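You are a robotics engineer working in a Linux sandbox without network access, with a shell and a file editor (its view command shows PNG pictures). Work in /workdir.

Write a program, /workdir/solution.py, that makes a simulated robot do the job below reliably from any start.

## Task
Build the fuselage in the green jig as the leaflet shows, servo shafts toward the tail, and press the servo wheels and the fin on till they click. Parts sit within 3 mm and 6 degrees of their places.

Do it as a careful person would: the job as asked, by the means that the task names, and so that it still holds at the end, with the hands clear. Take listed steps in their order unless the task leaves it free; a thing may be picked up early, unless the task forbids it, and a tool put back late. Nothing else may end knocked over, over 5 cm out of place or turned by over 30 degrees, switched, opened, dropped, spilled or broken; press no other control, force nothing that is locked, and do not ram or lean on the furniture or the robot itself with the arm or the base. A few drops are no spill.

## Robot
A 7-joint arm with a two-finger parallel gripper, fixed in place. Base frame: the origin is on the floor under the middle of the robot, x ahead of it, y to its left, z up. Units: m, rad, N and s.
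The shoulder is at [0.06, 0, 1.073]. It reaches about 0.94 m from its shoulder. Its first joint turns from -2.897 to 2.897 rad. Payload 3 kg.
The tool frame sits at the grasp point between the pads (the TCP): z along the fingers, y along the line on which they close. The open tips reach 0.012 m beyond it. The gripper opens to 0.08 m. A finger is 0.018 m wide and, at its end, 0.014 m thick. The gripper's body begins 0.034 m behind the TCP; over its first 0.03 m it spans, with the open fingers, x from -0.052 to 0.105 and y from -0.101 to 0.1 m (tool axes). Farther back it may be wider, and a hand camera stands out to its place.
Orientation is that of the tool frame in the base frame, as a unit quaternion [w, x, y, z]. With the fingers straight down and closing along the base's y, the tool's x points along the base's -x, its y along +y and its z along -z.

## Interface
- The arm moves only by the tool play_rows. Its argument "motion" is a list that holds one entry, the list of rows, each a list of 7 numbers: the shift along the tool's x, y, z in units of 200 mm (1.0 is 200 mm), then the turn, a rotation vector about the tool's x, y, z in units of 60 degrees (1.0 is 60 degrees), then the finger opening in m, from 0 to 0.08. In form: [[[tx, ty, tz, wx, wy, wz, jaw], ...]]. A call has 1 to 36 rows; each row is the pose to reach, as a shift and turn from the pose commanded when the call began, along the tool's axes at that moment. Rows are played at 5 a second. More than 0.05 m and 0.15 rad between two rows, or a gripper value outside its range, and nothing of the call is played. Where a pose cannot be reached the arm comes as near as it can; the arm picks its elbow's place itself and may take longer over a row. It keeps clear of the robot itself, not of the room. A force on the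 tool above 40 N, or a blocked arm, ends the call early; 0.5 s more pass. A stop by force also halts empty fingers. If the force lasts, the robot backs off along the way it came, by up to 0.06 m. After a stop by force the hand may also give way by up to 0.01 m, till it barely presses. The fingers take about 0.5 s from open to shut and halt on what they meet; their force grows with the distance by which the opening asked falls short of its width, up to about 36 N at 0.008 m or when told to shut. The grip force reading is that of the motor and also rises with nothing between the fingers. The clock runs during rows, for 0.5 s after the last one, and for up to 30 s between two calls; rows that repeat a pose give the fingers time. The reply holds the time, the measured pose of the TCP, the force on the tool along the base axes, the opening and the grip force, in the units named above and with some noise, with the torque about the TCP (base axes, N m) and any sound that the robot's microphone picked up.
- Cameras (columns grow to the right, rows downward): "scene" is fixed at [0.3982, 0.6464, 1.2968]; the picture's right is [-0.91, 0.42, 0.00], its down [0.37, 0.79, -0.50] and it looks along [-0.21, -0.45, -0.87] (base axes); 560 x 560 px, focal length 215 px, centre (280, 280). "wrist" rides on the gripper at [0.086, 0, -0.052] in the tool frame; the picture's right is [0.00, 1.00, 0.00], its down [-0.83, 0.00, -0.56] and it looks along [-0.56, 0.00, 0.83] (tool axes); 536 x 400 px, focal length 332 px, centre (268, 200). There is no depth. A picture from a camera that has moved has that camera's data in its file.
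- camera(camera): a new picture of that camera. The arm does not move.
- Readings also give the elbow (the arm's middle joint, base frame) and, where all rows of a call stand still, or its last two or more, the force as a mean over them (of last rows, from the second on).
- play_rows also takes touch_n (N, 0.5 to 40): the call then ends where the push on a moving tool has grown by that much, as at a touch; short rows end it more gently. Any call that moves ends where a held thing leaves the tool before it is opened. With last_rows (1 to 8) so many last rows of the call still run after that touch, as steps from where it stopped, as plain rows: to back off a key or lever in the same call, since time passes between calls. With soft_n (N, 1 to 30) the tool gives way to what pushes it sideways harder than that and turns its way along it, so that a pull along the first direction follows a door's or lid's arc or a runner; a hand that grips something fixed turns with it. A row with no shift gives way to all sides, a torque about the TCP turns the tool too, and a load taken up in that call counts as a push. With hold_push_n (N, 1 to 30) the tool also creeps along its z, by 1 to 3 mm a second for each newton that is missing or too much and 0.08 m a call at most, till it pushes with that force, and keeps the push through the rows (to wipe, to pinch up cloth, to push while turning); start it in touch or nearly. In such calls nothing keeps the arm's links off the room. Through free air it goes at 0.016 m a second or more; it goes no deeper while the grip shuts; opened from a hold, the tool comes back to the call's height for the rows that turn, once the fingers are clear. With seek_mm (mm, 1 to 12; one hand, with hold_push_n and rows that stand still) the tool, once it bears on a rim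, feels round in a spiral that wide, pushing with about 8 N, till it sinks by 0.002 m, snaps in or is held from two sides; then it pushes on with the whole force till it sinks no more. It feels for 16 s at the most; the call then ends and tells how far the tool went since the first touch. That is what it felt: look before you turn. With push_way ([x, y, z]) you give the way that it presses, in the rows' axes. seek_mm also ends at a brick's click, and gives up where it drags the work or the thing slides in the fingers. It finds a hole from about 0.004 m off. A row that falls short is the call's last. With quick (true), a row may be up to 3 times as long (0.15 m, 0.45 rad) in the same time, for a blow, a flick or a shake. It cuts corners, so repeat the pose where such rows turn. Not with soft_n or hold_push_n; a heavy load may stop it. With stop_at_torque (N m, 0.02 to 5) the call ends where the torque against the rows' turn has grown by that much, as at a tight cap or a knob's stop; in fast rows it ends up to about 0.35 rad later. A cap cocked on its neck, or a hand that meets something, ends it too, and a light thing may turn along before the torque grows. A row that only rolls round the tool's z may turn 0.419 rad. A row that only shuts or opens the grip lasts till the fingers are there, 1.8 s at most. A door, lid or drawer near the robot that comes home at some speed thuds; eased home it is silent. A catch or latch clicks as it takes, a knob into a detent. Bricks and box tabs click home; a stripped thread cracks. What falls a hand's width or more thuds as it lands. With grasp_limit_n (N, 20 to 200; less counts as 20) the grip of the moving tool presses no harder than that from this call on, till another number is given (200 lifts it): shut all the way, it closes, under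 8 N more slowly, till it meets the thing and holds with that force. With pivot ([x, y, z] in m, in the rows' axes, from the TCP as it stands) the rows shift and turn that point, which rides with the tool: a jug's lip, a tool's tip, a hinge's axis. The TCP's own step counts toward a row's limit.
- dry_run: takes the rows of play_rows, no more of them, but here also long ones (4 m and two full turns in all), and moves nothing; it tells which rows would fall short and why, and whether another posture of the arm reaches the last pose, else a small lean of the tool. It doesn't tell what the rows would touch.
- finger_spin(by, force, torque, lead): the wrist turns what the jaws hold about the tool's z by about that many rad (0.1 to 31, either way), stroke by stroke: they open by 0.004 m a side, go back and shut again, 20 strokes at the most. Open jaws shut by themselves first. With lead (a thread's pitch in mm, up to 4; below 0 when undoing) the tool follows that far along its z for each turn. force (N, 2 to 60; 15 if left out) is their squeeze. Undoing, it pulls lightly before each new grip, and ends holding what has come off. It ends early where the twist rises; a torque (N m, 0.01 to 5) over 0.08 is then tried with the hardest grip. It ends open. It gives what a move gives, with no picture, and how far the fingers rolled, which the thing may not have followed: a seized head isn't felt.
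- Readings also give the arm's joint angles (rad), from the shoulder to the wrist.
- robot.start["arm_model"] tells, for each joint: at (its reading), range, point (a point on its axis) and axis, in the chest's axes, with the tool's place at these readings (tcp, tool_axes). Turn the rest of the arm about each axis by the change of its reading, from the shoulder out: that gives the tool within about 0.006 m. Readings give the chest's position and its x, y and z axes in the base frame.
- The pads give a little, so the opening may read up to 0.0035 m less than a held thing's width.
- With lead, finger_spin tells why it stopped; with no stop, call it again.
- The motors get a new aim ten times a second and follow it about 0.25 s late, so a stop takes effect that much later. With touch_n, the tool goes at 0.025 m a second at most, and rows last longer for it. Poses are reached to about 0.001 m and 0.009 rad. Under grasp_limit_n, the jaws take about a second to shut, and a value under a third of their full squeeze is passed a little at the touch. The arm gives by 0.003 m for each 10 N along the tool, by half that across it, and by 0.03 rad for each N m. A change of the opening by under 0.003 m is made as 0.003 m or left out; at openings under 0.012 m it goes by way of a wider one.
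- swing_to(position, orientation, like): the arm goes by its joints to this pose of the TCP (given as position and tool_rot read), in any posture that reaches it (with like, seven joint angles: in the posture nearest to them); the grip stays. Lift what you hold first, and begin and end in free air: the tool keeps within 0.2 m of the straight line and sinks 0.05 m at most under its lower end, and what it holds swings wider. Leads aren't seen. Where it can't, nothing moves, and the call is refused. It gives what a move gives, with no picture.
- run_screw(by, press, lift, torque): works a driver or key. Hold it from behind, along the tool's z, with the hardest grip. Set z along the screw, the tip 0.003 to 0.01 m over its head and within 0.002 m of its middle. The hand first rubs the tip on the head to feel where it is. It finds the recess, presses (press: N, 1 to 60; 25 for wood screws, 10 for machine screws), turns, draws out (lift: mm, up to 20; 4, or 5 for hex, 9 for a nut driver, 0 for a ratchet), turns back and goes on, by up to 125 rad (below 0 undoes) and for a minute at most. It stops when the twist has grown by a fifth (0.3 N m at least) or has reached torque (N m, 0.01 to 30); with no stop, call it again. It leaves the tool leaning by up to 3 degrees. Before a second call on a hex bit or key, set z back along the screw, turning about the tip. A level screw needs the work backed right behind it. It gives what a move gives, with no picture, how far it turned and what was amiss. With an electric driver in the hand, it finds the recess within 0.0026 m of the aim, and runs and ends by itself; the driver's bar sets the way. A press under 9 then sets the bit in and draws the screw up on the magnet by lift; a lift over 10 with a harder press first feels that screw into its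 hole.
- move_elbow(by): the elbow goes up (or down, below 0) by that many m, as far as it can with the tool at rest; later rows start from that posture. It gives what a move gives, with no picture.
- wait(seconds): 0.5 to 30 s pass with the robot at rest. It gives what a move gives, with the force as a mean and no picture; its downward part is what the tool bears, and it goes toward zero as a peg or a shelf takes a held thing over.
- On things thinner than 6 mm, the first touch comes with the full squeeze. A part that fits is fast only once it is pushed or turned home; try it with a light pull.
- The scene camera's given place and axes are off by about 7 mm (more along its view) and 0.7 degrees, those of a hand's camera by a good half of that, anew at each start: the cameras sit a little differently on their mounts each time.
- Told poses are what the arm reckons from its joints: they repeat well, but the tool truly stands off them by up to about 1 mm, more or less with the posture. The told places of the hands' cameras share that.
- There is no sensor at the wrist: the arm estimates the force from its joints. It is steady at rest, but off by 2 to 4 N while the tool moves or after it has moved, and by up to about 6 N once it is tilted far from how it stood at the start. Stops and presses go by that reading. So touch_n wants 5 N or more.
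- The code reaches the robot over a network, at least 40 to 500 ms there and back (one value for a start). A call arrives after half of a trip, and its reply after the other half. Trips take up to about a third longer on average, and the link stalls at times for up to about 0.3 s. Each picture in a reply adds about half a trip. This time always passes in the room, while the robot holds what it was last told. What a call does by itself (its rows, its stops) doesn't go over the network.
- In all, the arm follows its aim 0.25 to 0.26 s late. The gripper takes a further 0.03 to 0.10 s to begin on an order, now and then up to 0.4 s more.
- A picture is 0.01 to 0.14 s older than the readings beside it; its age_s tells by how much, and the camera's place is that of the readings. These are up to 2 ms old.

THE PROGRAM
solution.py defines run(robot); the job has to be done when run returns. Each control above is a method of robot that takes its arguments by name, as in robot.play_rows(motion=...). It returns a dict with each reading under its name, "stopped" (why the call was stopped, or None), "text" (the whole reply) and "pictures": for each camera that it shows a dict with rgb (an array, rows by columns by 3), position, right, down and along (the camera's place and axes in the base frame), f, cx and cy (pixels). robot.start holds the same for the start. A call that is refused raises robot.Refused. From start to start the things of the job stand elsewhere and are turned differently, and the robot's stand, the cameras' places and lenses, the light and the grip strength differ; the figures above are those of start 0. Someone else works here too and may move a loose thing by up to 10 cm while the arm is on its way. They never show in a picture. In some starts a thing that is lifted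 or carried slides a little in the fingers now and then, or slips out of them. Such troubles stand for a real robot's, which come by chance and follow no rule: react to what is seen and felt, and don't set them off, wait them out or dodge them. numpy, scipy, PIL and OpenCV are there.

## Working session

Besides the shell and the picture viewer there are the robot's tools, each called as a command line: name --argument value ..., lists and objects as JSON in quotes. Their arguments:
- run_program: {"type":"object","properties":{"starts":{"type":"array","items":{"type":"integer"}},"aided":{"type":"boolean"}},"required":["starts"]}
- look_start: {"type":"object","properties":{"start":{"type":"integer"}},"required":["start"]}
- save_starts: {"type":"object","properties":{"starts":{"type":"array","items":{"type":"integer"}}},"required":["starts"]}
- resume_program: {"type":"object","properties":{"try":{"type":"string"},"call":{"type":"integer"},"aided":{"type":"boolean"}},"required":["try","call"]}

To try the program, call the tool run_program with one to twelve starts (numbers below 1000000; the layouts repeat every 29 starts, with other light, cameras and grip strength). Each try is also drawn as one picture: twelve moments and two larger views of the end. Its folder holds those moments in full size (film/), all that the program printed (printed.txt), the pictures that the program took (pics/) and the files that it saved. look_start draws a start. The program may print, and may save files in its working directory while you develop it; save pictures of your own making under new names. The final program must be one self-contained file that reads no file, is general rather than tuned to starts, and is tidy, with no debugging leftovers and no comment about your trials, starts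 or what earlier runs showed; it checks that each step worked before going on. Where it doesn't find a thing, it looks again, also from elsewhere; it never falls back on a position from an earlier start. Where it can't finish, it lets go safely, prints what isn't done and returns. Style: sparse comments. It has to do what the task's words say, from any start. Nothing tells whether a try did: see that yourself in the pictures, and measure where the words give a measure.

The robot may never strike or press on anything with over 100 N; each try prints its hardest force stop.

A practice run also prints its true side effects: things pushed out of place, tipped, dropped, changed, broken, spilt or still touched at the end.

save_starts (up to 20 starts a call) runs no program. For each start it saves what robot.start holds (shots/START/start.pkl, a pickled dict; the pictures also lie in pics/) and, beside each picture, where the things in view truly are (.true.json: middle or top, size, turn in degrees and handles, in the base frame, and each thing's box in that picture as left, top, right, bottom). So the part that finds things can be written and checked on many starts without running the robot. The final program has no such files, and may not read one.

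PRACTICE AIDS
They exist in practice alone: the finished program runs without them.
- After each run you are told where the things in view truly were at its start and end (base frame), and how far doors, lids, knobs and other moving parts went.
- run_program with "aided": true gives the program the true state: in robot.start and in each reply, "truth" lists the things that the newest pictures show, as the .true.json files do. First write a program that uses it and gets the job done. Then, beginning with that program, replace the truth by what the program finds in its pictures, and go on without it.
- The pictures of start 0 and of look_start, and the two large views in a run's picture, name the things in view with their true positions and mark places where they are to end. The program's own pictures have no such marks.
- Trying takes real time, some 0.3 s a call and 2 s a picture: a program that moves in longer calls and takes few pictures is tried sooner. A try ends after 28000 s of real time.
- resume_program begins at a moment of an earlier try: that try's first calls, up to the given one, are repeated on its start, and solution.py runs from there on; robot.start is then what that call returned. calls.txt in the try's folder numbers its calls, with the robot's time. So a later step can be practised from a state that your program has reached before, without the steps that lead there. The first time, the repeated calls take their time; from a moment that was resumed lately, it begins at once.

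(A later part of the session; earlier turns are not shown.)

```bash
cd /workdir && cat src/h_plan.py
```

```text
# ---------------------------------------------------------------- planning a move

Hold = collections.namedtuple('Hold', 'grip twin cost opening rough way', defaults=[None])
Plan = collections.namedtuple('Plan', 'hold target opening cost rest')
Drag = collections.namedtuple('Drag', 'tool target cost')
REGRIP = 2.0
BACK_OUT = 10
SCATTER = np.array([shift(5, 0), shift(-3, 4), shift(-3, -4)])
# play of each finger, room around it, price
PLAYS = ((7, 4, 0), (11, 2, 0.2), (7, 1, 0.4), (4.5, 1, 0.6), (3, 1, 1.2), (21, 2, 0.5))


def upward(tool):
    """The direction nearest to straight up that runs along the pads."""
    return unit(EZ - tool[2, 1] * tool[:3, 1])


def grounded(part, attitude):
    """The part in this attitude, on the table at the origin."""
    return shift(*-apply(attitude, part.shape.middle)[:2], -part.cloud(attitude)[:, 2].min()) @ attitude


def slants(part, face):
    """The attitudes from which the part, once let go, falls onto a face; each with its price."""
    def height(T):
        return apply(grounded(part, T), part.shape.centre)[2]

    ways = [face]
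    for axis in (EX, EY, -EX, -EY):
        brink = 3 + 3 * np.argmax(np.r_[np.diff([height(turn(axis, angle) @ face) for angle in range(3, 85, 3)]), 0] <= 0)
        ways += [turn(axis, angle) @ face for angle in (8, 15, 25, 35, 50, 60, 68) if angle < brink - 2]
    return [(T, apart(face, T)[1] / 15 + max(height(T) - height(face), 0) / 6) for T in ways]


def tightness(room, part, poses, tools, widths, leaving=False):
    """For each of a part's poses and each tool on it: how tight it is there (inf: no room), and the opening.

    The poses differ in place and heading only. Fingers that leave back out of a window before they rise.
    """
    own, first, placed = Room([part.cloud(poses[0])]), poses[0] @ tools, poses[:, None] @ tools
    lean = np.arccos(np.clip(-first[:, 2, 2], -1, 1)) / DEG
    fine = (lean < 62) & (np.abs(first[:, 2, 1]) < 0.7)
    fine[fine] = own.gap(first[fine], PALM.corners, 4) > 2
    fine[fine] = own.gap(first[fine], PALM.cloud, 4) > 2
    fine = np.tile(fine, (len(poses), 1))
    for points in (PALM.corners, PALM.cloud):
        fine[fine] = room.gap(placed[fine], points, 4) > 2
    costs, openings = np.full(fine.shape, np.inf), np.zeros(fine.shape)
    below = np.zeros(fine.shape)
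    for width in set(widths[fine.any(0)]):
        rest = fine & (widths == width)
        below[rest] = room.gap(placed[rest], finger_points(width), 0)
        rest &= below > 0.1
        for play, margin, price in PLAYS[:-1] if leaving else PLAYS:
            opening = np.clip(width + 2 * play, 12, 80)
            free = rest.any(0)
            free[free] = own.gap(first[free] @ shift(z=-BACK_OUT * (leaving and part.name == 'side')), finger_points(opening - 3), 0) > 0
            fits = rest & free
            fits[fits] = room.gap(placed[fits], finger_points(opening), margin) > 0.1
            fits[fits] = room.gap(placed[fits], finger_points(width + play), 0) > 0.1
            costs[fits], openings[fits] = price, opening
            rest &= ~fits
    return costs + (lean / 35) ** 2 + 0.4 * (below < 2), openings


def on_bare_table(part, T, grips, leaving=False):
    tools, widths = np.array([g.tool for g in grips]), np.array([g.width for g in grips])
    return tightness(Room([np.zeros((1, 3))]), part, T[None], tools, widths, leaving)[0][0]


@functools.cache
def taking(part):
    """Per face and grip: the cost of taking the part off that face."""
    return [np.min([on_bare_table(part, grounded(part, face @ twin), part.grips) for twin in part.twins], 0)
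            + [g.cost for g in part.grips] for face in part.faces]


@functools.cache
def laying(part, grips):
    """The ways to lay the part down: the pose let go, the face that it ends on, the price, and the cost per grip."""
    ways = [(shift(z=height) @ grounded(part, T), k, price + height / 3) for k, face in enumerate(part.faces)
            for T, price in slants(part, face) for height in ((0, 4, 9) if part.size < 25 and price < 1 else (0,))]
    return [(T, k, price, price + on_bare_table(part, T, grips, True)) for T, k, price in ways]


def bites(part, tools):
    """Centres tools on what lies between their fingers. Returns them, the widths, and how unsure each bite is."""
    picks = slice(0, None, 1 + len(part.shape.points) // 900)
    local = inv(part.pose) @ tools
    x, y, z = np.einsum('nji,npj->inp', local[:, :3, :3], part.shape.points[picks] - local[:, None, :3, 3])
    depth, column = np.minimum(9 - np.abs(x), TIP - z) * (z > -9), (np.abs(x) < 9) & (z < TIP) & (z > -35)
    ends, spans, doubt = [], [], 0
    for side in (-1, 1):
        ends.append(np.where(column, side * y, -99).max(1))
        touch = (depth > 0) & (side * y > ends[-1][:, None] - 0.8)
        square = np.maximum(*(side * local[:, :3, 1] @ n[picks].T for n in (part.shape.n1, part.shape.n2)))
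        doubt += (np.arccos((square * touch).max(1).clip(0, 1)) / (25 * DEG)) ** 2 + 1 / ((depth * touch).max(1) + 0.01)
        spans.append([np.where(touch, way, -99).max(1) for way in (x, z, -x, -z)])
    widths = np.ceil(sum(ends))
    askew = np.maximum(-(spans[0] + np.roll(spans[1], 2, 0)).min(0) - 1.5, 0) / np.maximum(widths, 1)
    return sideways(tools, (ends[1] - ends[0]) / 2), widths, doubt + (askew / 0.35) ** 2


def sideways(tools, distances):
    moved = tools.copy()
    moved[:, :3, 3] += tools[:, :3, 1] * distances[:, None]
    return moved


class Planner:
    """Finds grips for one part among all else that is on the bench."""

    def __init__(self, bench, part, *ignored, built=0):
        self.bench, self.part = bench, part
        self.room = bench.room(part, *ignored, built=built)
        self.later = bench.room(part, *ignored, built=bench.parts.index(part))
        self.built = [(p.shape, p.pose if p.placed else p.goal) for k, p in enumerate(bench.parts) if p.placed or k < built]

    def roof(self):
        return Room([np.zeros((1, 3)), *(apply(T, shape.cloud) for shape, T in self.built)])

    def covered(self):
        """Whether the part lies under the fuselage."""
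        core = self.part.core()
        astray = self.part.error()[0] > 25 and not self.part.threaded()
        return astray and (self.roof.height(core, 0) > core[:, 2] + 3).mean() > 0.03

    def wedged(self):
        return FIXTURES.contains(self.part.core()).mean() > (0.04 if self.bench.setbacks else 0.12)

    def ways_out(self):
        """If the part cannot be lifted where it lies: the shortest level shifts that free it."""
        if not (self.covered() or self.wedged()):
            return []
        core, ways = self.part.core(), []

        def sunk(points):
            return np.any([shape.contains(apply(inv(T), points)) for shape, T in [(FIXTURES, np.eye(4)), *self.built]], 0).mean()

        for length, yaw in itertools.product(range(2, 90, 2), range(0, 360, 30)):
            way = length * turn(EZ, yaw)[:3, 0]
            if (yaw not in dict(ways) and (self.roof.height(core + way, 3) < core[:, 2]).all() and not sunk(core + way)
                    and all(sunk(core + share * way) < sunk(core) + 0.02 for share in (0.25, 0.5, 0.75))):
                ways.append((yaw, way))
        return [way for _, way in ways]

    def freeing(self, holds):
        """Those of the holds that get the part out to where it can be lifted, each with its way there."""
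        if not self.ways_out:
            return holds
        found = []
        for hold in holds:
            tool = self.part.pose @ hold.twin @ hold.grip.tool
            hand = np.vstack([finger_points(hold.grip.width), PALM.cloud])
            ways = (way for way in self.ways_out
                    if self.room.gap([shift(*share * way) @ tool for share in (0.3, 0.6, 1)], hand, 0).min() > 0)
            found += [hold._replace(way=way, cost=hold.cost + np.linalg.norm(way) / 15) for way in itertools.islice(ways, 1)]
        return found

    def rate(self, poses, grips, twin=np.eye(4), room=None, leaving=False):
        """For the part at each pose and each grip on it: how awkward it is (inf: impossible), and the opening."""
        bench, room, poses = self.bench, room or self.room, np.asarray(poses)
        tools = twin @ np.array([g.tool for g in grips])
        costs, openings = tightness(room, self.part, poses, tools, np.array([g.width for g in grips]), leaving)
        fine = np.isfinite(costs)
        if fine.any():
            hands = (poses[:, None] @ tools)[fine]
            marks = place_all(poses, self.part.marks(np.eye(4)))[np.nonzero(fine)[0]]
            costs[fine] += (bench.effort(hands) + room.hidden(marks, (hands @ bench.mount)[:, :3, 3] + 25 * EZ)
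                            + np.where(off_walls(place_all(hands, PALM_HULL), 14), 0, np.inf))
        return costs, openings

    def holds(self, grips, axis=EZ, skew=0, twins=None):
        """The ways to take the part from where it lies.

        With a skew the pads meet it at that angle and turn it roughly square as they shut.
        """
        part = self.part
        spin, found = turn(axis @ part.pose[:3, :3], skew), []
        for twin in (twins or part.twins) if grips else ():
            pads = place_all(twin @ np.array([g.tool for g in grips]), 5 * EZ[None])[:, 0]
            turned = np.tile(spin @ twin, (len(grips), 1, 1))
            turned[:, :3, 3] += pads - pads @ spin[:3, :3].T
            (costs,), (openings,) = self.rate([part.pose], grips, turned)
            if skew and axis[2]:
                costs[self.room.gap(part.pose @ turned, part.shape.cloud[::7], 0) < -1.5] = np.inf
            found += [Hold(grip, T, cost + grip.cost + (skew / 22) ** 2 + bool(skew), opening, bool(skew))
                      for grip, T, cost, opening in zip(grips, turned, costs, openings) if np.isfinite(cost)]
        return self.freeing(found)

    def chance_grips(self, count=500):
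        """Grips found by dropping the fingers at random on two sides of the part, as far as there is room."""
        part, tips = self.part, FINGER_SKIN[FINGER_SKIN[:, 2] > -9]
        angles = RANDOM.uniform(-1, 1, (count, 3)) * (180, 50, 30) * (RANDOM.random((count, 3)) < (1, 0.7, 0.3))
        tools = np.tile(np.eye(4), (count, 1, 1))
        tools[:, :3, :3] = DOWN[:3, :3] @ Rotation.from_euler('ZYX', angles, degrees=True).as_matrix()
        on_pad = RANDOM.uniform((-9, 0, -2), (9, 0, TIP), (count, 3))
        tools[:, :3, 3] = RANDOM.choice(part.cloud(), count) - np.einsum('nij,nj->ni', tools[:, :3, :3], on_pad)
        tools, widths, _ = bites(part, tools)
        gaps = [self.room.gap(sideways(tools @ flip, widths / 2 + play), tips, 1)
                for flip in (np.eye(4), HALF_TURN) for play in (0, 3)]
        tools[:, 2, 3] += np.maximum(0.7 - np.min(gaps, 0), 0)
        tools, widths, doubts = bites(part, tools)
        doubts += np.linalg.norm(tools[:, :3, 3] - apply(part.pose, part.shape.middle), axis=1) / 80
        return [Grip(inv(part.pose) @ tool, width, doubt) for tool, width, doubt in zip(tools, widths, doubts)
                if 2 < width < 75 and doubt < 10]

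    def pinches(self, rounds=6):
        """Holds beyond the part's own grips. They only serve to get it to a better place."""
        holds = []
        for _ in range(rounds):
            grips = sorted((grip for _ in range(18) for grip in self.chance_grips()), key=lambda grip: grip.cost)
            holds += self.holds(grips[:700], twins=self.part.twins[:1])
            if sum(hold.cost < 5 for hold in holds) > 5:
                break
        return [hold._replace(rough=True) for hold in sorted(holds, key=lambda hold: hold.cost)[:60]]

    def all_holds(self):
        part = self.part
        holds = self.holds(part.grips)
        if min((hold.cost for hold in holds), default=np.inf) < 3:
            return holds
        if part.size < 90 and part.axis is None and (part.shape.high - part.shape.low).min() > 5:
            holds += [hold for skew in (-40, -28, -15, 15, 28, 40) for hold in self.holds(part.grips, EZ, skew)]
        for k in (0, 1) if part.name in BOXY else ():
            slope = math.asin(np.clip(part.pose[2, k], -1, 1)) / DEG
            if 3 < abs(slope) < 25:
                across = [grip for grip in part.grips if abs(grip.tool[k, 1]) > 0.9]
                holds += self.holds(across, unit(np.cross(EZ, part.pose[:3, k])), slope)
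        return holds

    def best(self, holds, targets, onward=0.0):
        """The cheapest plan with one of these holds and one of these targets."""
        if not len(holds) or not len(targets):
            return None
        costs, openings = self.rate(targets, [hold.grip for hold in holds], leaving=True)
        costs = costs + [hold.cost for hold in holds] + np.reshape(onward, (-1, 1))
        i, j = np.unravel_index(costs.argmin(), costs.shape)
        return Plan(holds[j], targets[i], openings[i, j], costs[i, j], targets[i]) if np.isfinite(costs[i, j]) else None

    def final_costs(self, room=None):
        """Per grip: the cost of putting the part in its place with it."""
        barred = [0 if self.part.way(g) is not None else np.inf for g in self.part.grips]
        return self.rate([self.part.goal], self.part.grips, room=room, leaving=True)[0][0] + barred

    def direct(self):
        grips = [g for g, cost in zip(self.part.grips, self.final_costs()) if np.isfinite(cost)]
        return self.best(self.holds(grips), [self.part.goal])

    def free_stands(self):
        """The part's stands that are empty, each with its price."""
        part = self.part
        loose = Room([other.cloud() for other in self.bench.known(part)])
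        return [(T, 1.5 * (k > 0)) for k, T in enumerate(part.stands) if loose.gap([T], part.shape.cloud, 3)[0] > 0
                and (part is self.bench.held or max(apart(part.pose, T)) > 5)]

    def outlook(self):
        """Works back from the goal over a bare table: the cost of the rest of the way, per face and per grip."""
        part, prices = self.part, np.array([g.cost for g in self.part.grips])
        final = straight = self.final_costs(self.later)
        for stand, price in self.free_stands():
            there = self.rate([stand], part.grips)[0][0]
            final = np.minimum(final, there + price + REGRIP + (there + prices + straight).min())
        ahead = final
        for _ in range(3):
            worth = [REGRIP + (costs + ahead).min() for costs in taking(part)]
            ahead = np.min([final, *(costs + worth[k] for _, k, _, costs in laying(part, part.grips))], 0)
        return worth, ahead

    def onward(self, poses, ahead, most=16):
        """Per pose at rest: the cost of taking the part from there to its goal when its turn comes."""
        part, costs = self.part, []
        grips = [g for g, cost in zip(part.grips, ahead) if np.isfinite(cost)]
        rest = np.array([g.cost for g in grips]) + ahead[np.isfinite(ahead)]
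        for twin in part.twins[:4] if grips else ():
            picks = varied(grips, on_bare_table(part, poses[0] @ twin, grips) + rest, most if len(poses) > 1 else 200)
            if picks:
                costs.append((self.rate(poses, [grips[k] for k in picks], twin, self.later)[0] + rest[picks]).min(1))
        return REGRIP + np.min(costs or [np.full(len(poses), np.inf)], 0)

    def spots(self, lying, tools, awkward=None):
        """Places on bare table for the part as it lies at the origin, where one of the tools fits; the best first.

        If it comes to rest in an awkward pose, the few places are picked where it can be taken from that.
        """
        footprint = self.part.cloud(lying)[::len(self.part.shape.cloud) // 100] * (1, 1, 0)
        places = np.array([shift(x, y) for x in range(-170, 680, 15) for y in range(-230, 330, 15)])
        places = (places[:, None] @ np.array([turn(EZ, yaw) for yaw in range(0, 360, 30)])).reshape(-1, 4, 4)
        for points in (footprint[::12], footprint):
            spread = place_all(places, points)[..., :2]
            on_table = ((spread > TABLE.low[:2] + 30) & (spread < TABLE.high[:2] - 30)).all((1, 2))
            places = places[on_table & (self.room.gap(places, points, 8) >= 0)]
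        hands = (places[:, None] @ lying @ tools).reshape(-1, 4, 4)
        fits = (self.room.gap(hands, PALM.corners, 4) > 2) & off_walls(place_all(hands, PALM_HULL), 14)
        places = places[fits.reshape(len(places), len(tools)).any(1)]
        reach = np.linalg.norm(self.bench.told(places)[:, :2, 3] - self.bench.arm.kinematics.point[0, :2], axis=1)
        cost = ((reach - 550) / 200) ** 2 + sum(self.room.gap(places, footprint, margin) < 0 for margin in (16, 30))
        due = next(p for p in self.bench.parts if not p.placed)
        if due is not self.part and due.pose is not None:
            cost += 3 * (np.linalg.norm(places[:, :2, 3] - due.pose[:2, 3], axis=1) < 130 + self.part.size / 2)
        ahead = 3 * self.onward(places @ awkward, self.outlook[1], 6) if awkward is not None and len(places) else 0
        picks = np.argsort(cost + ahead + RANDOM.random(len(places)))[:60 if self.part.size > 25 else 200]
        return places[picks], cost[picks] / 3

    def parking(self, holds):
        """The best plan that lays the part in a stand or on free ground, so that it can be taken on from there."""
        if not holds:
            return None
        part, (worth, ahead) = self.part, self.outlook
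        plans = [self.best(holds, [stand], price + self.onward(stand[None], ahead)) for stand, price in self.free_stands()]
        grips = part.grips if holds[0].grip in part.grips else tuple(hold.grip for hold in holds)
        index, so_far = [grips.index(hold.grip) for hold in holds], np.array([hold.cost for hold in holds])
        layings = [(T, k, price, so_far + costs[index] + worth[k]) for T, k, price, costs in laying(part, grips)]
        for T, face, price, costs in sorted(layings, key=lambda way: way[-1].min())[:5]:
            mine, rest = [holds[k] for k in varied([hold.grip for hold in holds], costs, 16)], grounded(part, part.faces[face])
            if mine and costs.min() < min((plan.cost for plan in filter(None, plans)), default=np.inf) - 1:
                tools = np.array([hold.grip.tool for hold in mine[:6]])
                places, crowding = self.spots(T, tools, rest if worth[face] > 8 else None)
                if len(places):
                    onward = self.onward((SCATTER[:, None] @ places @ rest).reshape(-1, 4, 4), ahead).reshape(len(SCATTER), -1)
                    plan = self.best(mine, places @ T, onward.max(0) + crowding + price)
                    plans.append(plan and plan._replace(rest=plan.target @ inv(T) @ rest))
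        return min(filter(None, plans), key=lambda plan: plan.cost, default=None)

    def staging(self):
        return self.parking(self.all_holds())

    def dragging(self, count=5000):
        """The best way to slide a flat part over the table, under the shut fingertips, to where it is easier to take."""
        part, room, cloud = self.part, self.room, self.part.cloud()
        if not part.flat():
            return None
        moves = np.array([shift(*length * turn(EZ, yaw)[:3, 0]) for yaw in range(0, 360, 20) for length in (30, 60, 90, 130)])
        footprint, ends = cloud[::5] * (1, 1, 0), place_all(moves, cloud[::40])[..., :2]
        free = ((ends > TABLE.low[:2] + 30) & (ends < TABLE.high[:2] - 30)).all((1, 2))
        for share, margin in ((0.2, 0), (0.4, 0), (0.6, 0), (0.8, 2), (1, 6)):
            free &= room.gap(np.eye(4) + share * (moves - np.eye(4)), footprint, margin) >= 0
        if not free.any():
            return None
        moves, tools = moves[free], np.tile(np.eye(4), (count, 1, 1))
        angles = RANDOM.uniform(-1, 1, (count, 3)) * (180, 45, 20) * (RANDOM.random((count, 3)) < (1, 0.9, 0.7))
        tools[:, :3, :3] = DOWN[:3, :3] @ Rotation.from_euler('ZYX', angles, degrees=True).as_matrix()
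        top = cloud[cloud[:, 2] > cloud[:, 2].max() - 1]
        crowds = cKDTree(top).query_ball_point(top, 7, return_length=True)
        lowest = np.sign(-tools[:, 2, :3].round(6)) * (9, 14, TIP)
        tools[:, :3, 3] = RANDOM.choice(top[crowds >= np.median(crowds)], count) - np.einsum('nij,nj->ni', tools[:, :3, :3], lowest)

        def awkward(poses):
            fine, costs = off_walls(place_all(poses, PALM_HULL), 14), np.full(len(poses), np.inf)
            for points, least in ((PALM.corners, 2), (PALM.cloud, 2), (finger_points(0), 1)):
                fine[fine] = room.gap(poses[fine], points, 4) > least
            if fine.any():
                costs[fine] = self.bench.effort(poses[fine]) + 3 + 3 * poses[fine, 2, 2]
            return costs

        here, *ahead = self.onward(np.array([np.eye(4), *moves]) @ part.pose, self.outlook[1])
        ahead = np.where(ahead < here - 2, ahead + np.linalg.norm(moves[:, :2, 3], axis=1) / 150, np.inf)
        costs = awkward(tools)
        i, j = (k.ravel() for k in np.meshgrid(np.argsort(ahead)[:16], np.argsort(costs)[:24]))
        totals = 3 + ahead[i] + np.max([costs[j], *(awkward(m @ tools[j]) for m in ((np.eye(4) + moves[i]) / 2, moves[i]))], 0)
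        k = totals.argmin()
        return Drag(tools[j[k]], moves[i[k]] @ part.pose, totals[k]) if np.isfinite(totals[k]) else None


def varied(grips, costs, most):
    """The indices of the cheapest grips that are not much alike."""
    picks = []
    for k in np.argsort(costs)[:np.isfinite(costs).sum()]:
        tool = grips[k].tool
        if all(np.abs(tool - grips[j].tool)[:3, 3].max() > 8 or np.abs(tool - grips[j].tool)[:3, :3].max() > 0.12 for j in picks):
            picks.append(k)
        if len(picks) == most:
            break
    return picks
```

```bash
cd /workdir && python3 show.py 037_start206 "c in (343,348,358)" 2 1.0 0 all 2>&1 | tail -3; cp tmp/a.png tmp/b.png; python3 show.py 037_start216 "c in (351,356,368)" 2 1.0 0 all 2>&1 | tail -3; cat src/d_jig.py | head -60
```

```text
4
4


# ---------------------------------------------------------------- finding the jig

TABLE_HEIGHT = 740.0


def spot_jig(views):
    """The jig's rough pose in the base frame and how well its colours match, from 0 to 1."""
    cell, half = 6, 170
    axis = np.arange(-half, half + 1) * cell
    ground = np.dstack([*np.meshgrid(axis, axis), np.full((len(axis),) * 2, TABLE_HEIGHT + 14)])
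    tones, seen = np.zeros(ground.shape[:2] + (2,), np.float32), np.zeros(ground.shape[:2], np.float32)
    for view in views:
        pixels = view.project(ground)
        r, g, b = sample(view.smooth, pixels).transpose(2, 0, 1)
        tone = np.dstack([(g - r) / (g + r + 25) / 0.13, (r - b) / (r + b + 25) / 0.18])
        tones += np.clip(tone, 0, 1) * view.inside(pixels)[..., None]
        seen += view.inside(pixels)
    tones /= np.maximum(seen, 1)[..., None]
    x, y = np.meshgrid(axis[half - 80:half + 81] + 235, axis[half - 80:half + 81])

    def within(x0, x1, y0, y1):
        return ((x > x0) & (x < x1) & (y > y0) & (y < y1)).astype(np.float32)

    plate, floor, board = within(-30, 500, -52, 52), within(4, 266, -28, 28), within(535, 665, -185, 150)
    green = plate - floor - 0.6 * (within(-60, 530, -80, 80) - plate + floor)
    warm = 0.6 * floor - 0.3 * (plate - floor) + 0.2 * (board - within(400, 530, 55, 200))
    best = (-1, None)
    for yaw in np.arange(0, 360, 2.5):
        spin = cv2.getRotationMatrix2D((80, 80), -yaw, 1)
        match = sum(cv2.filter2D(np.ascontiguousarray(tones[..., k]), -1, cv2.warpAffine(mask, spin, mask.shape))
                    for k, mask in enumerate((green, warm)))
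        if match.max() > best[0]:
            best = match.max(), pose(ground.reshape(-1, 3)[match.argmax()]) @ turn(EZ, yaw) @ shift(-235, 0, -14)
    return best[1], best[0] / (green.clip(0).sum() + warm.clip(0).sum())


def calibrate(shots, jig_pose, mount, hand):
    """Solves for the jig's pose and the camera's seat on the hand from (tool pose, picture) shots."""
    def views_with(step):
        back, seat = inv(nudged(jig_pose, step[:6])), nudged(mount, step[6:])
        return [back @ tool @ seat for tool, _ in shots]

    def misfits(step):
        parts = [root @ difference(seen, inv(camera)) for (seen, root), camera in zip(found, views_with(step))]
        damped = [part / (1 + part @ part / 12) ** 0.25 for part in parts]
        return np.concatenate([*damped, step * np.sqrt(np.diag(stiffness(20, 3)))[[*range(6)] * 2]])

    step = np.zeros(12)
    for reaches in ((22, 12, 6), (10, 5, 3), (4, 2.5)):
        found, scores = [], []
        for (_, picture), camera in zip(shots, views_with(step)):
            view = View(picture, camera, hand)
            fit = Fit(FIXTURES, np.eye(4), [view], prior=camera_prior(camera, reaches[0] / 2, reaches[0] / 15),
                      reaches=reaches)
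            spread = np.linalg.inv(fit.information + 1e-6 * np.eye(6)) + np.linalg.inv(camera_prior(camera, 0.5, 0.08))
            found.append((inv(camera) @ fit.pose, np.linalg.cholesky(np.linalg.inv(spread)).T))
            scores.append(fit.score)
        step = least_squares(misfits, step, x_scale=[1, 1, 1, 0.003, 0.003, 0.003] * 2).x
```

View /workdir/tmp/b.png

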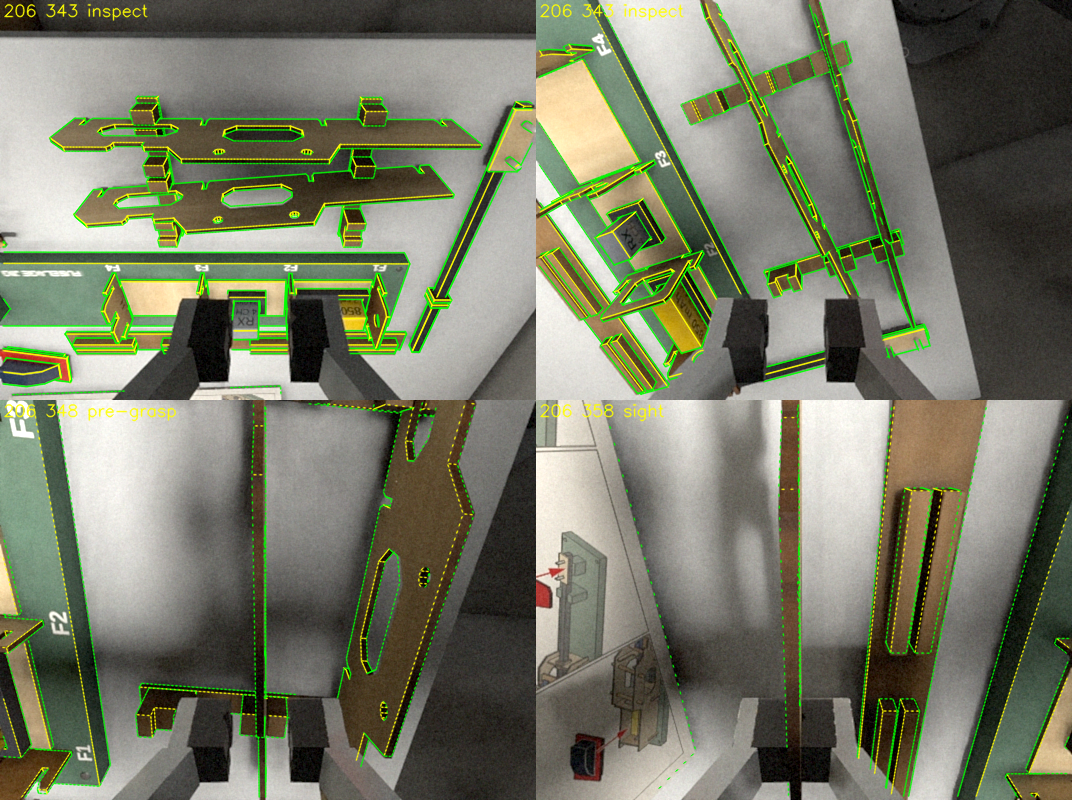

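```bash
cd /workdir && grep -l "caught" runs/0{29,3}*/log.txt | while read f; do s=${f#*start}; s=${s%/*}; echo "$f L$((s%29)): $(grep -B6 'caught' $f | grep -E 'plan|aside' | cut -c1-40 | tr '\n' ';')"; done; echo; for f in runs/0{29,3}*/log.txt; do s=${f#*start}; s=${s%/*}; if [ $((s%29)) = 3 ] || [ $((s%29)) = 13 ]; then echo $f; fi; done; grep -h "find side" runs/03[67]*/log.txt | awk '{print $4,$5,$6,$7,$8}' | sort | uniq | head -60
```

```text
runs/029_start119/log.txt L3: 395 plan side (135.0 31.0 16.0|0.0 0.0 0;
runs/031_start123/log.txt L7: 800 ===== 17 tailplane clock 1483.60 cpu;805 ===== 17 tailplane clock 1504.20 cpu;810 ===== 17 tailplane clock 1520.80 cpu;815 ===== 17 tailplane clock 1536.80 cpu;819 FAILED tailplane;
runs/033_start136/log.txt L20: 666 plan side (135.0 -31.0 16.0|0.0 0.0 ;
runs/037_start206/log.txt L3: 343 plan side (135.0 31.0 16.0|0.0 0.0 0;
runs/037_start216/log.txt L13: 351 plan side (135.0 -31.0 16.0|0.0 0.0 ;

runs/029_start119/log.txt
runs/031_start129/log.txt
runs/037_start206/log.txt
runs/037_start216/log.txt
(115.0 -182.9 3.2|0.2 -0.0 0.1)
(115.1 -183.0 3.9|0.2 -0.0 0.1)
(115.3 -177.4 3.3|0.2 -0.1 0.1)
(116.6 -219.3 2.6|-3.6 0.7 0.1)
(116.7 -153.0 5.9|-0.0 -0.1 0.2)
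(116.7 -197.9 5.9|-0.0 -0.1 0.1)
(116.7 -197.9 5.9|-0.0 -0.2 0.1)
(116.7 -198.0 5.7|-0.1 -0.2 0.2)
(116.7 -198.0 6.1|-0.0 -0.1 0.2)
(116.7 -216.8 1.7|2.3 -1.1 0.3)
(116.7 -217.0 1.7|2.4 -1.4 0.1)
(116.8 -152.9 5.5|-0.0 0.0 0.1)
(116.8 -152.9 5.5|0.0 0.2 0.1)
(116.8 -152.9 5.8|-0.0 -0.1 0.2)
(116.8 -153.0 5.7|-0.1 -0.1 0.2)
(116.8 -153.0 5.9|-0.0 -0.1 0.2)
(116.8 -153.0 6.1|-0.0 -0.1 0.1)
(116.8 -197.9 4.9|0.0 -0.1 0.2)
(116.8 -197.9 5.7|-0.0 -0.1 0.2)
(116.8 -198.0 5.3|0.0 -0.1 0.0)
(116.8 -198.0 5.4|-0.0 0.0 0.0)
(116.8 -198.0 5.6|0.0 -0.0 0.1)
(116.8 -198.0 5.8|-0.0 -0.1 0.1)
(116.8 -198.0 6.0|-0.0 -0.1 0.1)
(116.8 -198.0 6.1|-0.1 -0.1 0.0)
(116.8 -219.3 2.3|-3.5 0.9 0.2)
(116.9 -152.8 5.1|0.0 0.1 0.1)
(116.9 -152.8 5.6|-0.0 -0.0 0.2)
(116.9 -152.9 5.3|0.0 0.1 0.1)
(116.9 -152.9 5.5|0.0 -0.0 0.0)
(116.9 -152.9 5.7|-0.0 -0.0 -0.0)
(116.9 -152.9 5.7|0.0 0.0 0.0)
(116.9 -152.9 5.7|0.0 0.1 0.1)
(116.9 -153.0 5.0|0.0 0.1 0.1)
(116.9 -153.0 5.4|0.0 -0.1 0.0)
(116.9 -153.0 5.6|-0.0 -0.0 0.2)
(116.9 -153.0 5.6|0.0 0.1 0.0)
(116.9 -153.0 5.8|-0.0 -0.1 0.1)
(116.9 -153.0 5.8|0.0 0.1 0.0)
(116.9 -153.0 5.9|-0.0 -0.1 0.1)
(116.9 -153.0 5.9|-0.0 0.0 0.0)
(116.9 -153.0 6.0|-0.0 -0.0 0.0)
(116.9 -153.1 6.2|-0.0 -0.0 0.0)
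(116.9 -197.9 5.4|0.0 -0.1 0.1)
(116.9 -197.9 5.5|-0.0 -0.1 0.1)
(116.9 -197.9 5.6|-0.0 -0.0 0.0)
(116.9 -197.9 5.6|-0.0 -0.0 0.2)
(116.9 -197.9 5.9|-0.0 -0.1 0.0)
(116.9 -198.0 5.5|0.0 -0.1 0.0)
(116.9 -198.0 5.6|0.0 -0.1 0.0)
(116.9 -198.0 5.6|0.0 -0.1 0.1)
(116.9 -198.0 5.7|0.0 -0.0 0.0)
(116.9 -198.0 5.7|0.0 -0.1 0.0)
(116.9 -198.0 5.9|-0.0 -0.1 0.2)
(116.9 -198.1 6.1|-0.0 -0.0 0.1)
(116.9 -231.2 0.2|0.3 -0.1 0.1)
(117.0 -152.9 5.3|0.0 -0.1 0.3)
(117.0 -152.9 5.4|0.0 0.2 0.1)
(117.0 -152.9 5.8|0.0 0.1 0.3)
(117.0 -153.0 5.8|0.1 0.1 0.1)
```

```bash
cd /workdir && cat src/f_parts.py; cat fin.py
```

```text
# ---------------------------------------------------------------- the parts and their places

PAD = np.array(list(itertools.product(np.arange(-8.5, 9), [0], np.arange(-8.5, 12))))
HALF_TURN = turn(EZ, 180)
FORMERS = ('firewall', 'window former', 'forked former', 'low former')
AGAINST_CRADLE = [shift(410, 0, 16) @ flip @ shift(-29) @ turn(EY, 34) @ shift(-1.5) for flip in (np.eye(4), HALF_TURN)]
BOXY = ('battery', 'receiver', 'boom', 'servo')
SEARCH_ORDER = (*FORMERS, 'dowel', 'tailplane', 'fin', 'hatch', 'battery', 'servo', 'side', 'boom', 'servo plate',
                'receiver', 'servo wheel')
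RESTS_ON = {'side': FORMERS, 'boom': ('low former',), 'servo plate': ('side',), 'servo': ('servo plate',),
            'servo wheel': ('servo',), 'dowel': ('side',), 'tailplane': ('boom',), 'fin': ('boom',)}


class Grip:
    """A way to hold a part: the tool's pose in the part's frame, and the width between the pads."""

    def __init__(self, tool, width, cost):
        self.tool, self.width, self.cost = tool, width, cost


def out_of_sight(shape, tool):
    """The share of a held shape that lies behind the fingers, where the hand's camera misses it."""
    x, _, z = apply(inv(tool), shape.cloud[::20]).T
    return (x + 2.1 * z < -24).mean()


def between_pads(tool, points):
    x, _, z = apply(inv(tool), points).T
    return ((np.abs(x) < 9) & (z < TIP)).any()


def tool_axes(across, down):
    return pose(axes=np.array([np.cross(across, down), across, down]).T)


def rated(shape, tools, width, cost):
    """Grips for those tool poses whose pads both meet the shape, either way round. Much contact is cheap."""
    tools = np.array(tools)
    touching = [shape.contains(place_all(tools, PAD + side * (width / 2 - 0.7) * EY).reshape(-1, 3)) for side in (-1, 1)]
    areas = (touching[0] & touching[1]).reshape(len(tools), -1).sum(1)
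    wider = shape.contains(place_all(tools, finger_points(width + 1)[::2]).reshape(-1, 3)).reshape(len(tools), -1).any(1)
    levers = np.linalg.norm(tools[:, :3, 3] - shape.middle, axis=1)
    return [Grip(tool @ flip, width, cost + 0.6 * math.log(1 + 100 / area) + lever / 80 + out_of_sight(shape, tool @ flip))
            for tool, area, lever in zip(tools, areas * ~wider, levers) if area > 2 for flip in (np.eye(4), HALF_TURN)]


def grips(shape, across, width, spots, backs=(0,), pitches=range(-60, 61, 10), cost=0.0):
    """Grips that shut across an axis, aimed at the spots and drawn back from them."""
    return rated(shape, [shift(*spot) @ tool_axes(across, EX if across[2] else -EZ) @ turn(EY, pitch) @ shift(z=-back)
                         for spot in spots for pitch in pitches for back in backs], width, cost)


def low_grips(shape, across, width, spots, downs=(-EZ,), pitches=range(-50, 51, 10), cost=0.0):
    """Grips whose fingertips, at the spots, just clear what the shape lies on."""
    tools = []
    for down, spot, pitch, clearance in itertools.product(downs, spots, pitches, (0.6, 1.6)):
        tool = shift(*spot) @ tool_axes(across, down) @ turn(EY, pitch) @ shift(z=-TIP)
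        lowest = apply(tool, [(-9, 0, TIP), (9, 0, TIP)])
        lowest = lowest[lowest @ down > (lowest @ down).max() - 0.01].mean(0)
        tools.append(shift(*spot - lowest + down * ((shape.corners @ down).max() - clearance - down @ spot)) @ tool)
    return rated(shape, tools, width, cost)


class Part:
    """One piece of the kit. It goes home along a straight line of the given length.

    Twins are the turns that leave it the same, stands the racks and slots that hold it up, faces its ways to lie.
    """

    def __init__(self, name, shape, holds, goal, travel, twins=(), stands=(), clicks=False, axis=None, faces=()):
        self.name, self.shape, self.grips, self.goal, self.travel = name, shape, tuple(holds), goal, travel
        self.twins = [np.eye(4), *twins]
        self.stands, self.clicks, self.axis = stands, clicks, axis
        self.faces = [np.eye(4)] * (name not in FORMERS) + list(faces)
        self.rests_on, self.labelled = RESTS_ON.get(name, ()), name in ('battery', 'receiver')
        self.size = (shape.high - shape.low).max()
        self.pose, self.prior, self.placed, self.clicked, self.dropped = None, None, False, False, False
        self.doubted = np.zeros(3)

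    def cloud(self, T=None):
        return apply(self.pose if T is None else T, self.shape.cloud)

    def marks(self, T):
        return self.cloud(T)[::len(self.shape.cloud) // 16]

    def way(self, grip):
        """The direction in which it goes home. A dowel goes sideways, held by its end and under the camera."""
        if self.axis != 1:
            return -EZ
        way = -np.sign(grip.tool[1, 3]) * EY
        return way if abs(grip.tool[1, 3]) > 42 and way @ grip.tool[:3, 0] > 0 and way @ grip.tool[:3, 2] > -0.1 else None

    def tidy(self, T):
        """Of the poses that look the same as T, the one that is turned most like the goal."""
        if self.axis is not None:
            axis = T[:3, self.axis]
            x = unit(np.cross(axis, EZ) + 0.03 * np.cross(axis, np.cross(EX, axis)) * (self.axis == 2))
            T = pose(T[:3, 3], np.array([x, axis, np.cross(x, axis)] if self.axis == 1 else [x, np.cross(axis, x), axis]).T)
        return max((T @ twin for twin in self.twins), key=lambda other: np.trace(other) + 3 * other[2, 2])

    def error(self):
        """How far the part is from its goal, in mm and degrees."""
        distance = np.linalg.norm(apply(self.pose, self.shape.middle) - apply(self.goal, self.shape.middle))
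        if self.axis is None:
            return distance, apart(self.goal, self.pose)[1]
        return distance, math.acos(np.clip(self.pose[self.axis, self.axis], -1, 1)) / DEG

    def flat(self):
        """Whether it lies on the table as a thin sheet."""
        return apply(self.pose, self.shape.corners)[:, 2].max() < 5.5

    def threaded(self):
        """Whether it is a dowel that sticks in a hole."""
        near = np.abs(self.cloud() - self.goal[:3, 3]) < (6, 33, 6)
        return self.axis == 1 and near.all(1).any()

    def core(self):
        """Points a little way inside it."""
        picks = slice(0, None, 1 + len(self.shape.skin) // 400)
        return apply(self.pose, self.shape.skin[picks] - 1.3 * self.shape.skin_normal[picks])

    def seated(self):
        """Whether it sits in its place, though maybe not yet true."""
        x, y, z = np.abs(apply(self.pose, self.shape.middle) - apply(self.goal, self.shape.middle))
        if self.axis == 1:
            return x < 5 and y < 18 and z < 6 and self.error()[1] < 8
        return self.clicked or x < 5 and y < 5 and z < 1.2 + self.clicks and self.error()[1] < 5

    def within(self, mm, degrees):
        return self.pose is not None and (np.array(self.error()) < (mm, degrees)).all()


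def kit():
    """The parts in the leaflet's order."""
    all_round, slight = range(-180, 180, 10), range(-30, 31, 10)
    on_side, on_end = [turn(EX, 90), turn(EX, -90)], [turn(EY, 90), turn(EY, -90)]
    parts = []
    for name, shape, goal in (('battery', Shape(battery()), shift(45, 0, 35)),
                              ('receiver', Shape(receiver(), 1.5), shift(135, 0, 40))):
        length, width, _ = 2 * shape.high
        holds = grips(shape, EX, length, [(0, 0, 0)], range(0, 25, 3), all_round, length / 200)
        holds += grips(shape, EY, width, [(0, 0, 0)], range(0, 37, 3), all_round, width / 200)
        parts.append(Part(name, shape, holds, goal, 9, [HALF_TURN], faces=[*on_side, *on_end, turn(EX, 180)]))
    for name, prisms, x, rack in zip(FORMERS, formers(), SLOTS, (97, 321, -15, 209)):
        shape = Shape(prisms)
        top = shape.high[2]
        holds = grips(shape, EX, 3, [(0, y, top - depth) for y in (-22, 0, 22) for depth in (4, 8, 14, 20)], pitches=slight)
        holds += grips(shape, EY, 58.4, [(0, 0, top - 8)], (0, 4, 8), cost=3)
        holds += grips(shape, EX, 3, [(0, 0, top / 2)], range(14, 45, 6), range(-180, 180, 20), 3)
        holds += low_grips(shape, EY, 58.4, [(0, 0, max(top - 18, 40))], (EX, -EX), range(-55, 56, 5), 3)
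        holds += low_grips(shape, EY, 58.4, [(0, 0, 47.5)], (EX, -EX), (0,), 3)
        holds += low_grips(shape, EY, 36, [(0, 0, 2)], (EX, -EX), (0,), 3.5)
        holds += low_grips(shape, EZ, top - 12, [(0, y, top / 2 + 6) for y in (-29, 29)], (EX, -EX), (-15, 0, 15), 3)
        holds = [g for g in holds if g.width != 58.4 or not between_pads(g.tool, [(-1.5, 0, 38.2), (1.5, 0, 38.2)])]
        stands = [shift(rack, 105, 4) @ turn(EZ, 90)]
        stands += [shift(later, 0, 5) for later in SLOTS[2:]] if name == 'window former' else AGAINST_CRADLE
        parts.append(Part(name, shape, holds, shift(x, 0, 5), 11, [HALF_TURN], stands, faces=on_end))
    shape = Shape(side())
    holds = grips(shape, EY, 3, [(x, 0, z) for x in (-20, 0, 20) for z in (52, 58)], pitches=slight)
    holds += grips(shape, EY, 3, [(x, 0, 39) for x in (-120, -95, -70, 65, 120)], pitches=range(-40, 41, 10))
    holds += low_grips(shape, EX, 34, [(45, 0, 23.5)], (EY, -EY), (-50, -45, -40, 40, 45, 50), 3)
    holds += low_grips(shape, EZ, 45, [(x, 0, 22.5) for x in (-100, -70)], (EY, -EY), (-15, 0, 15), 3)
    holds += low_grips(shape, EZ, 66, [(x, 0, 33) for x in (-20, 0, 20)], (EY, -EY), slight, 3)
    parts += [Part('side', shape, holds, shift(135, y, 16), 25, faces=on_side) for y in (31, -31)]
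    shape = Shape(boom())
    holds = grips(shape, EY, 10, [(x, 0, 0) for x in range(-130, 100, 15)], (0, 3, 6, 8, 10), range(-40, 41, 10))
    holds += grips(shape, EZ, 10, [(x, 0, 0) for x in range(-130, 100, 45)], (3, 8), all_round, 2)
    holds += grips(shape, EY, 10, [(x, 0, 0) for x in range(-130, 100, 45)], (3, 8), range(150, 211, 15), 2)
    holds += grips(shape, EX, 14, [(-60, 0, 0)], (18, 19, 20), all_round, 2)
    parts.append(Part('boom', shape, holds, shift(330, 0, 43), 18, stands=[shift(115, -98, 25)], faces=on_side))
    shape = Shape(servo_plate(), 1.5)
    holds = grips(shape, EX, 52, [(0, y, 0) for y in (-12, 0, 12)], (4, 7, 9), range(-30, 31, 5))
    holds += low_grips(shape, EX, 52, [(0, y, 0) for y in (-20, -10, 0, 10, 20)], pitches=range(-45, 46, 5))
    holds += grips(shape, EY, 73, [(0, 0, 0)], (4, 7, 9), range(-30, 31, 5), 1)
    holds += low_grips(shape, EY, 73, [(0, 0, 0)], pitches=range(-45, 46, 5), cost=1)
    holds += grips(shape, EZ, 3, [(0, 0, 0)], (18, 24, 30), range(-180, 180, 15), 3)
    parts.append(Part('servo plate', shape, holds, shift(225, 0, 60.5), 7, [HALF_TURN, turn(EX, 180), turn(EY, 180)]))
    shape = Shape(servo(), 1.2)
    holds = grips(shape, EX, 22.8, [(0, 0, 5)], (9.7, 11), range(-40, 41, 10))
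    holds += grips(shape, EY, 11.8, [(0, 0, 3), (0, 0, -5)], (0, 5, 10, 13), all_round, 0.7)
    holds += grips(shape, EX, 32, [(0, 0, 1)], (0, 3, 6, 9), all_round, 0.7)
    holds += low_grips(shape, EX, 32, [(0, 0, z) for z in (-2, 1, 4)], (EY, -EY), range(-55, 56, 5), 0.7)
    parts += [Part('servo', shape, holds, shift(225, y, 62), 16, faces=on_side) for y in (17, -17)]
    shape = Shape(wheel(), 1.2)
    holds = grips(shape, EX, 21, [(0, 0, 7.2)], (4, 6, 8, 10), range(-70, 71, 10))
    holds += grips(shape, EX, 21, [(0, 0, 7.2)], (5, 9), [*range(-130, -79, 10), *range(80, 131, 10)], 1)
    holds += low_grips(shape, EX, 21, [(0, 0, 7.2)], (EZ,), range(-50, 51, 5), 1)
    holds = [Grip(turn(EZ, a) @ g.tool, g.width, g.cost) for g in holds for a in range(0, 180, 30)]
    parts += [Part('servo wheel', shape, holds, shift(230.5, y, 74), 4, [turn(EZ, a) for a in range(30, 360, 30)],
                   clicks=True, axis=2, faces=[turn(EX, a) for a in (41, 90, 180)]) for y in (17, -17)]
    shape = Shape(dowel())
    ends = [(0, y, 0) for y in (-46, -44, 44, 46)]
    holds = grips(shape, EX, 6, ends, (1, 3), (-20, -10, 10, 20)) + grips(shape, EX, 6, ends, (1, 3), (0,), 0.6)
    holds += low_grips(shape, EX, 6, [(0, y, 0) for y in (-40, -12, 0, 12, 40)], pitches=slight)
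    parts += [Part('dowel', shape, holds, shift(135 + x, 0, 72), 87, [HALF_TURN], [shift(410, y, 19) @ turn(EZ, 90)],
                   axis=1) for x, y in zip(DOWEL_HOLES, (-80, -120))]
    shape = Shape(hatch())
    holds = grips(shape, EY, 36, [(x, 0, 12) for x in (0, 8, 16, 24)], (6, 8, 10, 13), range(-50, 51, 10))
    holds += grips(shape, EY, 65, [(x, 0, 1.5) for x in (-25, 0, 25)], (6, 9, 11), range(-50, 51, 10), 1)
    holds += grips(shape, EY, 65, [(x, 0, 1.5) for x in (-30, 0, 30)], (5, 9), range(60, 301, 10), 2)
    holds += grips(shape, EX, 72, [(0, y, -2.5) for y in (-24, 0, 24)], (10, 12, 14), range(120, 241, 10), 2)
    parts.append(Part('hatch', shape, holds, shift(39.3, 0, 61), 5, faces=[turn(EY, 110), turn(EY, 180)]))
    shape = Shape(tailplane())
    holds = grips(shape, EX, 58, [(0, y, 0) for y in (-8, 0, 8)], (4, 6, 8, 10), range(-45, 46, 5))
    holds += low_grips(shape, EX, 58, [(0, 0, 0)], pitches=range(-45, 46, 5))
    parts.append(Part('tailplane', shape, holds, shift(465, 0, 53), 13, [turn(EX, 180)],
                      [shift(410, -185, 14) @ turn(EZ, 90)]))
    shape = Shape(fin())
    holds = grips(shape, EY, 4, [(x, 0, z) for x in (8, 15) for z in (53, 60)], pitches=slight)
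    root = Shape([box('red', -24, 29.5, -3, 3, 6, 16)])
    holds += grips(root, EX, 53.5, [(2.75, y, 11) for y in (-4, -2, 0, 2, 4)], (7, 9), range(-140, 141, 5), 2)
    parts.append(Part('fin', shape, holds, shift(465, 0, 55), 9, stands=[shift(600, 115, 4)], clicks=True,
                      faces=[turn(EX, 94), turn(EX, -94)]))
    return parts
"""fin.py run-prefix: last true offsets (aided runs) of the parts from their goals; prints those over a limit"""
exec(open('/workdir/dev.py').read())
NAMES={'small battery':[0],'receiver':[1],'firewall':[2],'window former':[3],'forked former':[4],'low former':[5],'fuselage side':[6,7],'tail boom':[8],'servo plate':[9],'micro servo':[10,11],'servo wheel':[12,13],'wing dowel':[14,15],'nose hatch':[16],'tailplane':[17],'tail fin':[18]}
G={0:(45,0,35),1:(135,0,40),2:(0,0,32.5),3:(90,0,42),4:(180,0,42),5:(270,0,29),6:(135,31,49),7:(135,-31,49),8:(330,0,49.5),9:(225,0,60.5),10:(225,17,62),11:(225,-17,62),12:(230.5,17,78.5),13:(230.5,-17,78.5),14:(107,0,72),15:(163,0,72),16:(39.3,0,69.5),17:(465,0,53),18:(469,0,96)}
lim=float(sys.argv[2]) if len(sys.argv)>2 else 1.6
for d in sorted(glob.glob('/workdir/runs/'+sys.argv[1]+'*')):
    run=os.path.basename(d)
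    if not os.path.exists(d+'/truth.pkl'): continue
    T=truths(run); Jt=true_jig(things(int(run.split('start')[1])%29)); last={}
    for c in sorted(T):
        for t in T[c]:
            if 'yaw' in t and t['name'] in NAMES:
                p=apply(inv(Jt),np.array(t['centre'])*1000); k=min(NAMES[t['name']],key=lambda k:np.linalg.norm(p-G[k]))
                if np.linalg.norm(p-G[k])<20: last[k]=(p-G[k],t['tilt'],(t['yaw']-heading(Jt)+45)%90-45,c)
    s=''
    for k in range(19):
        if k not in last: s+=' %d:?'%k; continue
        e,tilt,yaw,c=last[k]
        if np.linalg.norm(e)>lim or (k not in(14,15) and min(tilt,180-tilt)>2) or (abs(yaw)>2 and k not in (12,13)): s+=' %d:(%.1f %.1f %.1f t%d y%.0f)'%(k,*e,tilt,yaw)
    print(run[4:],s)
```

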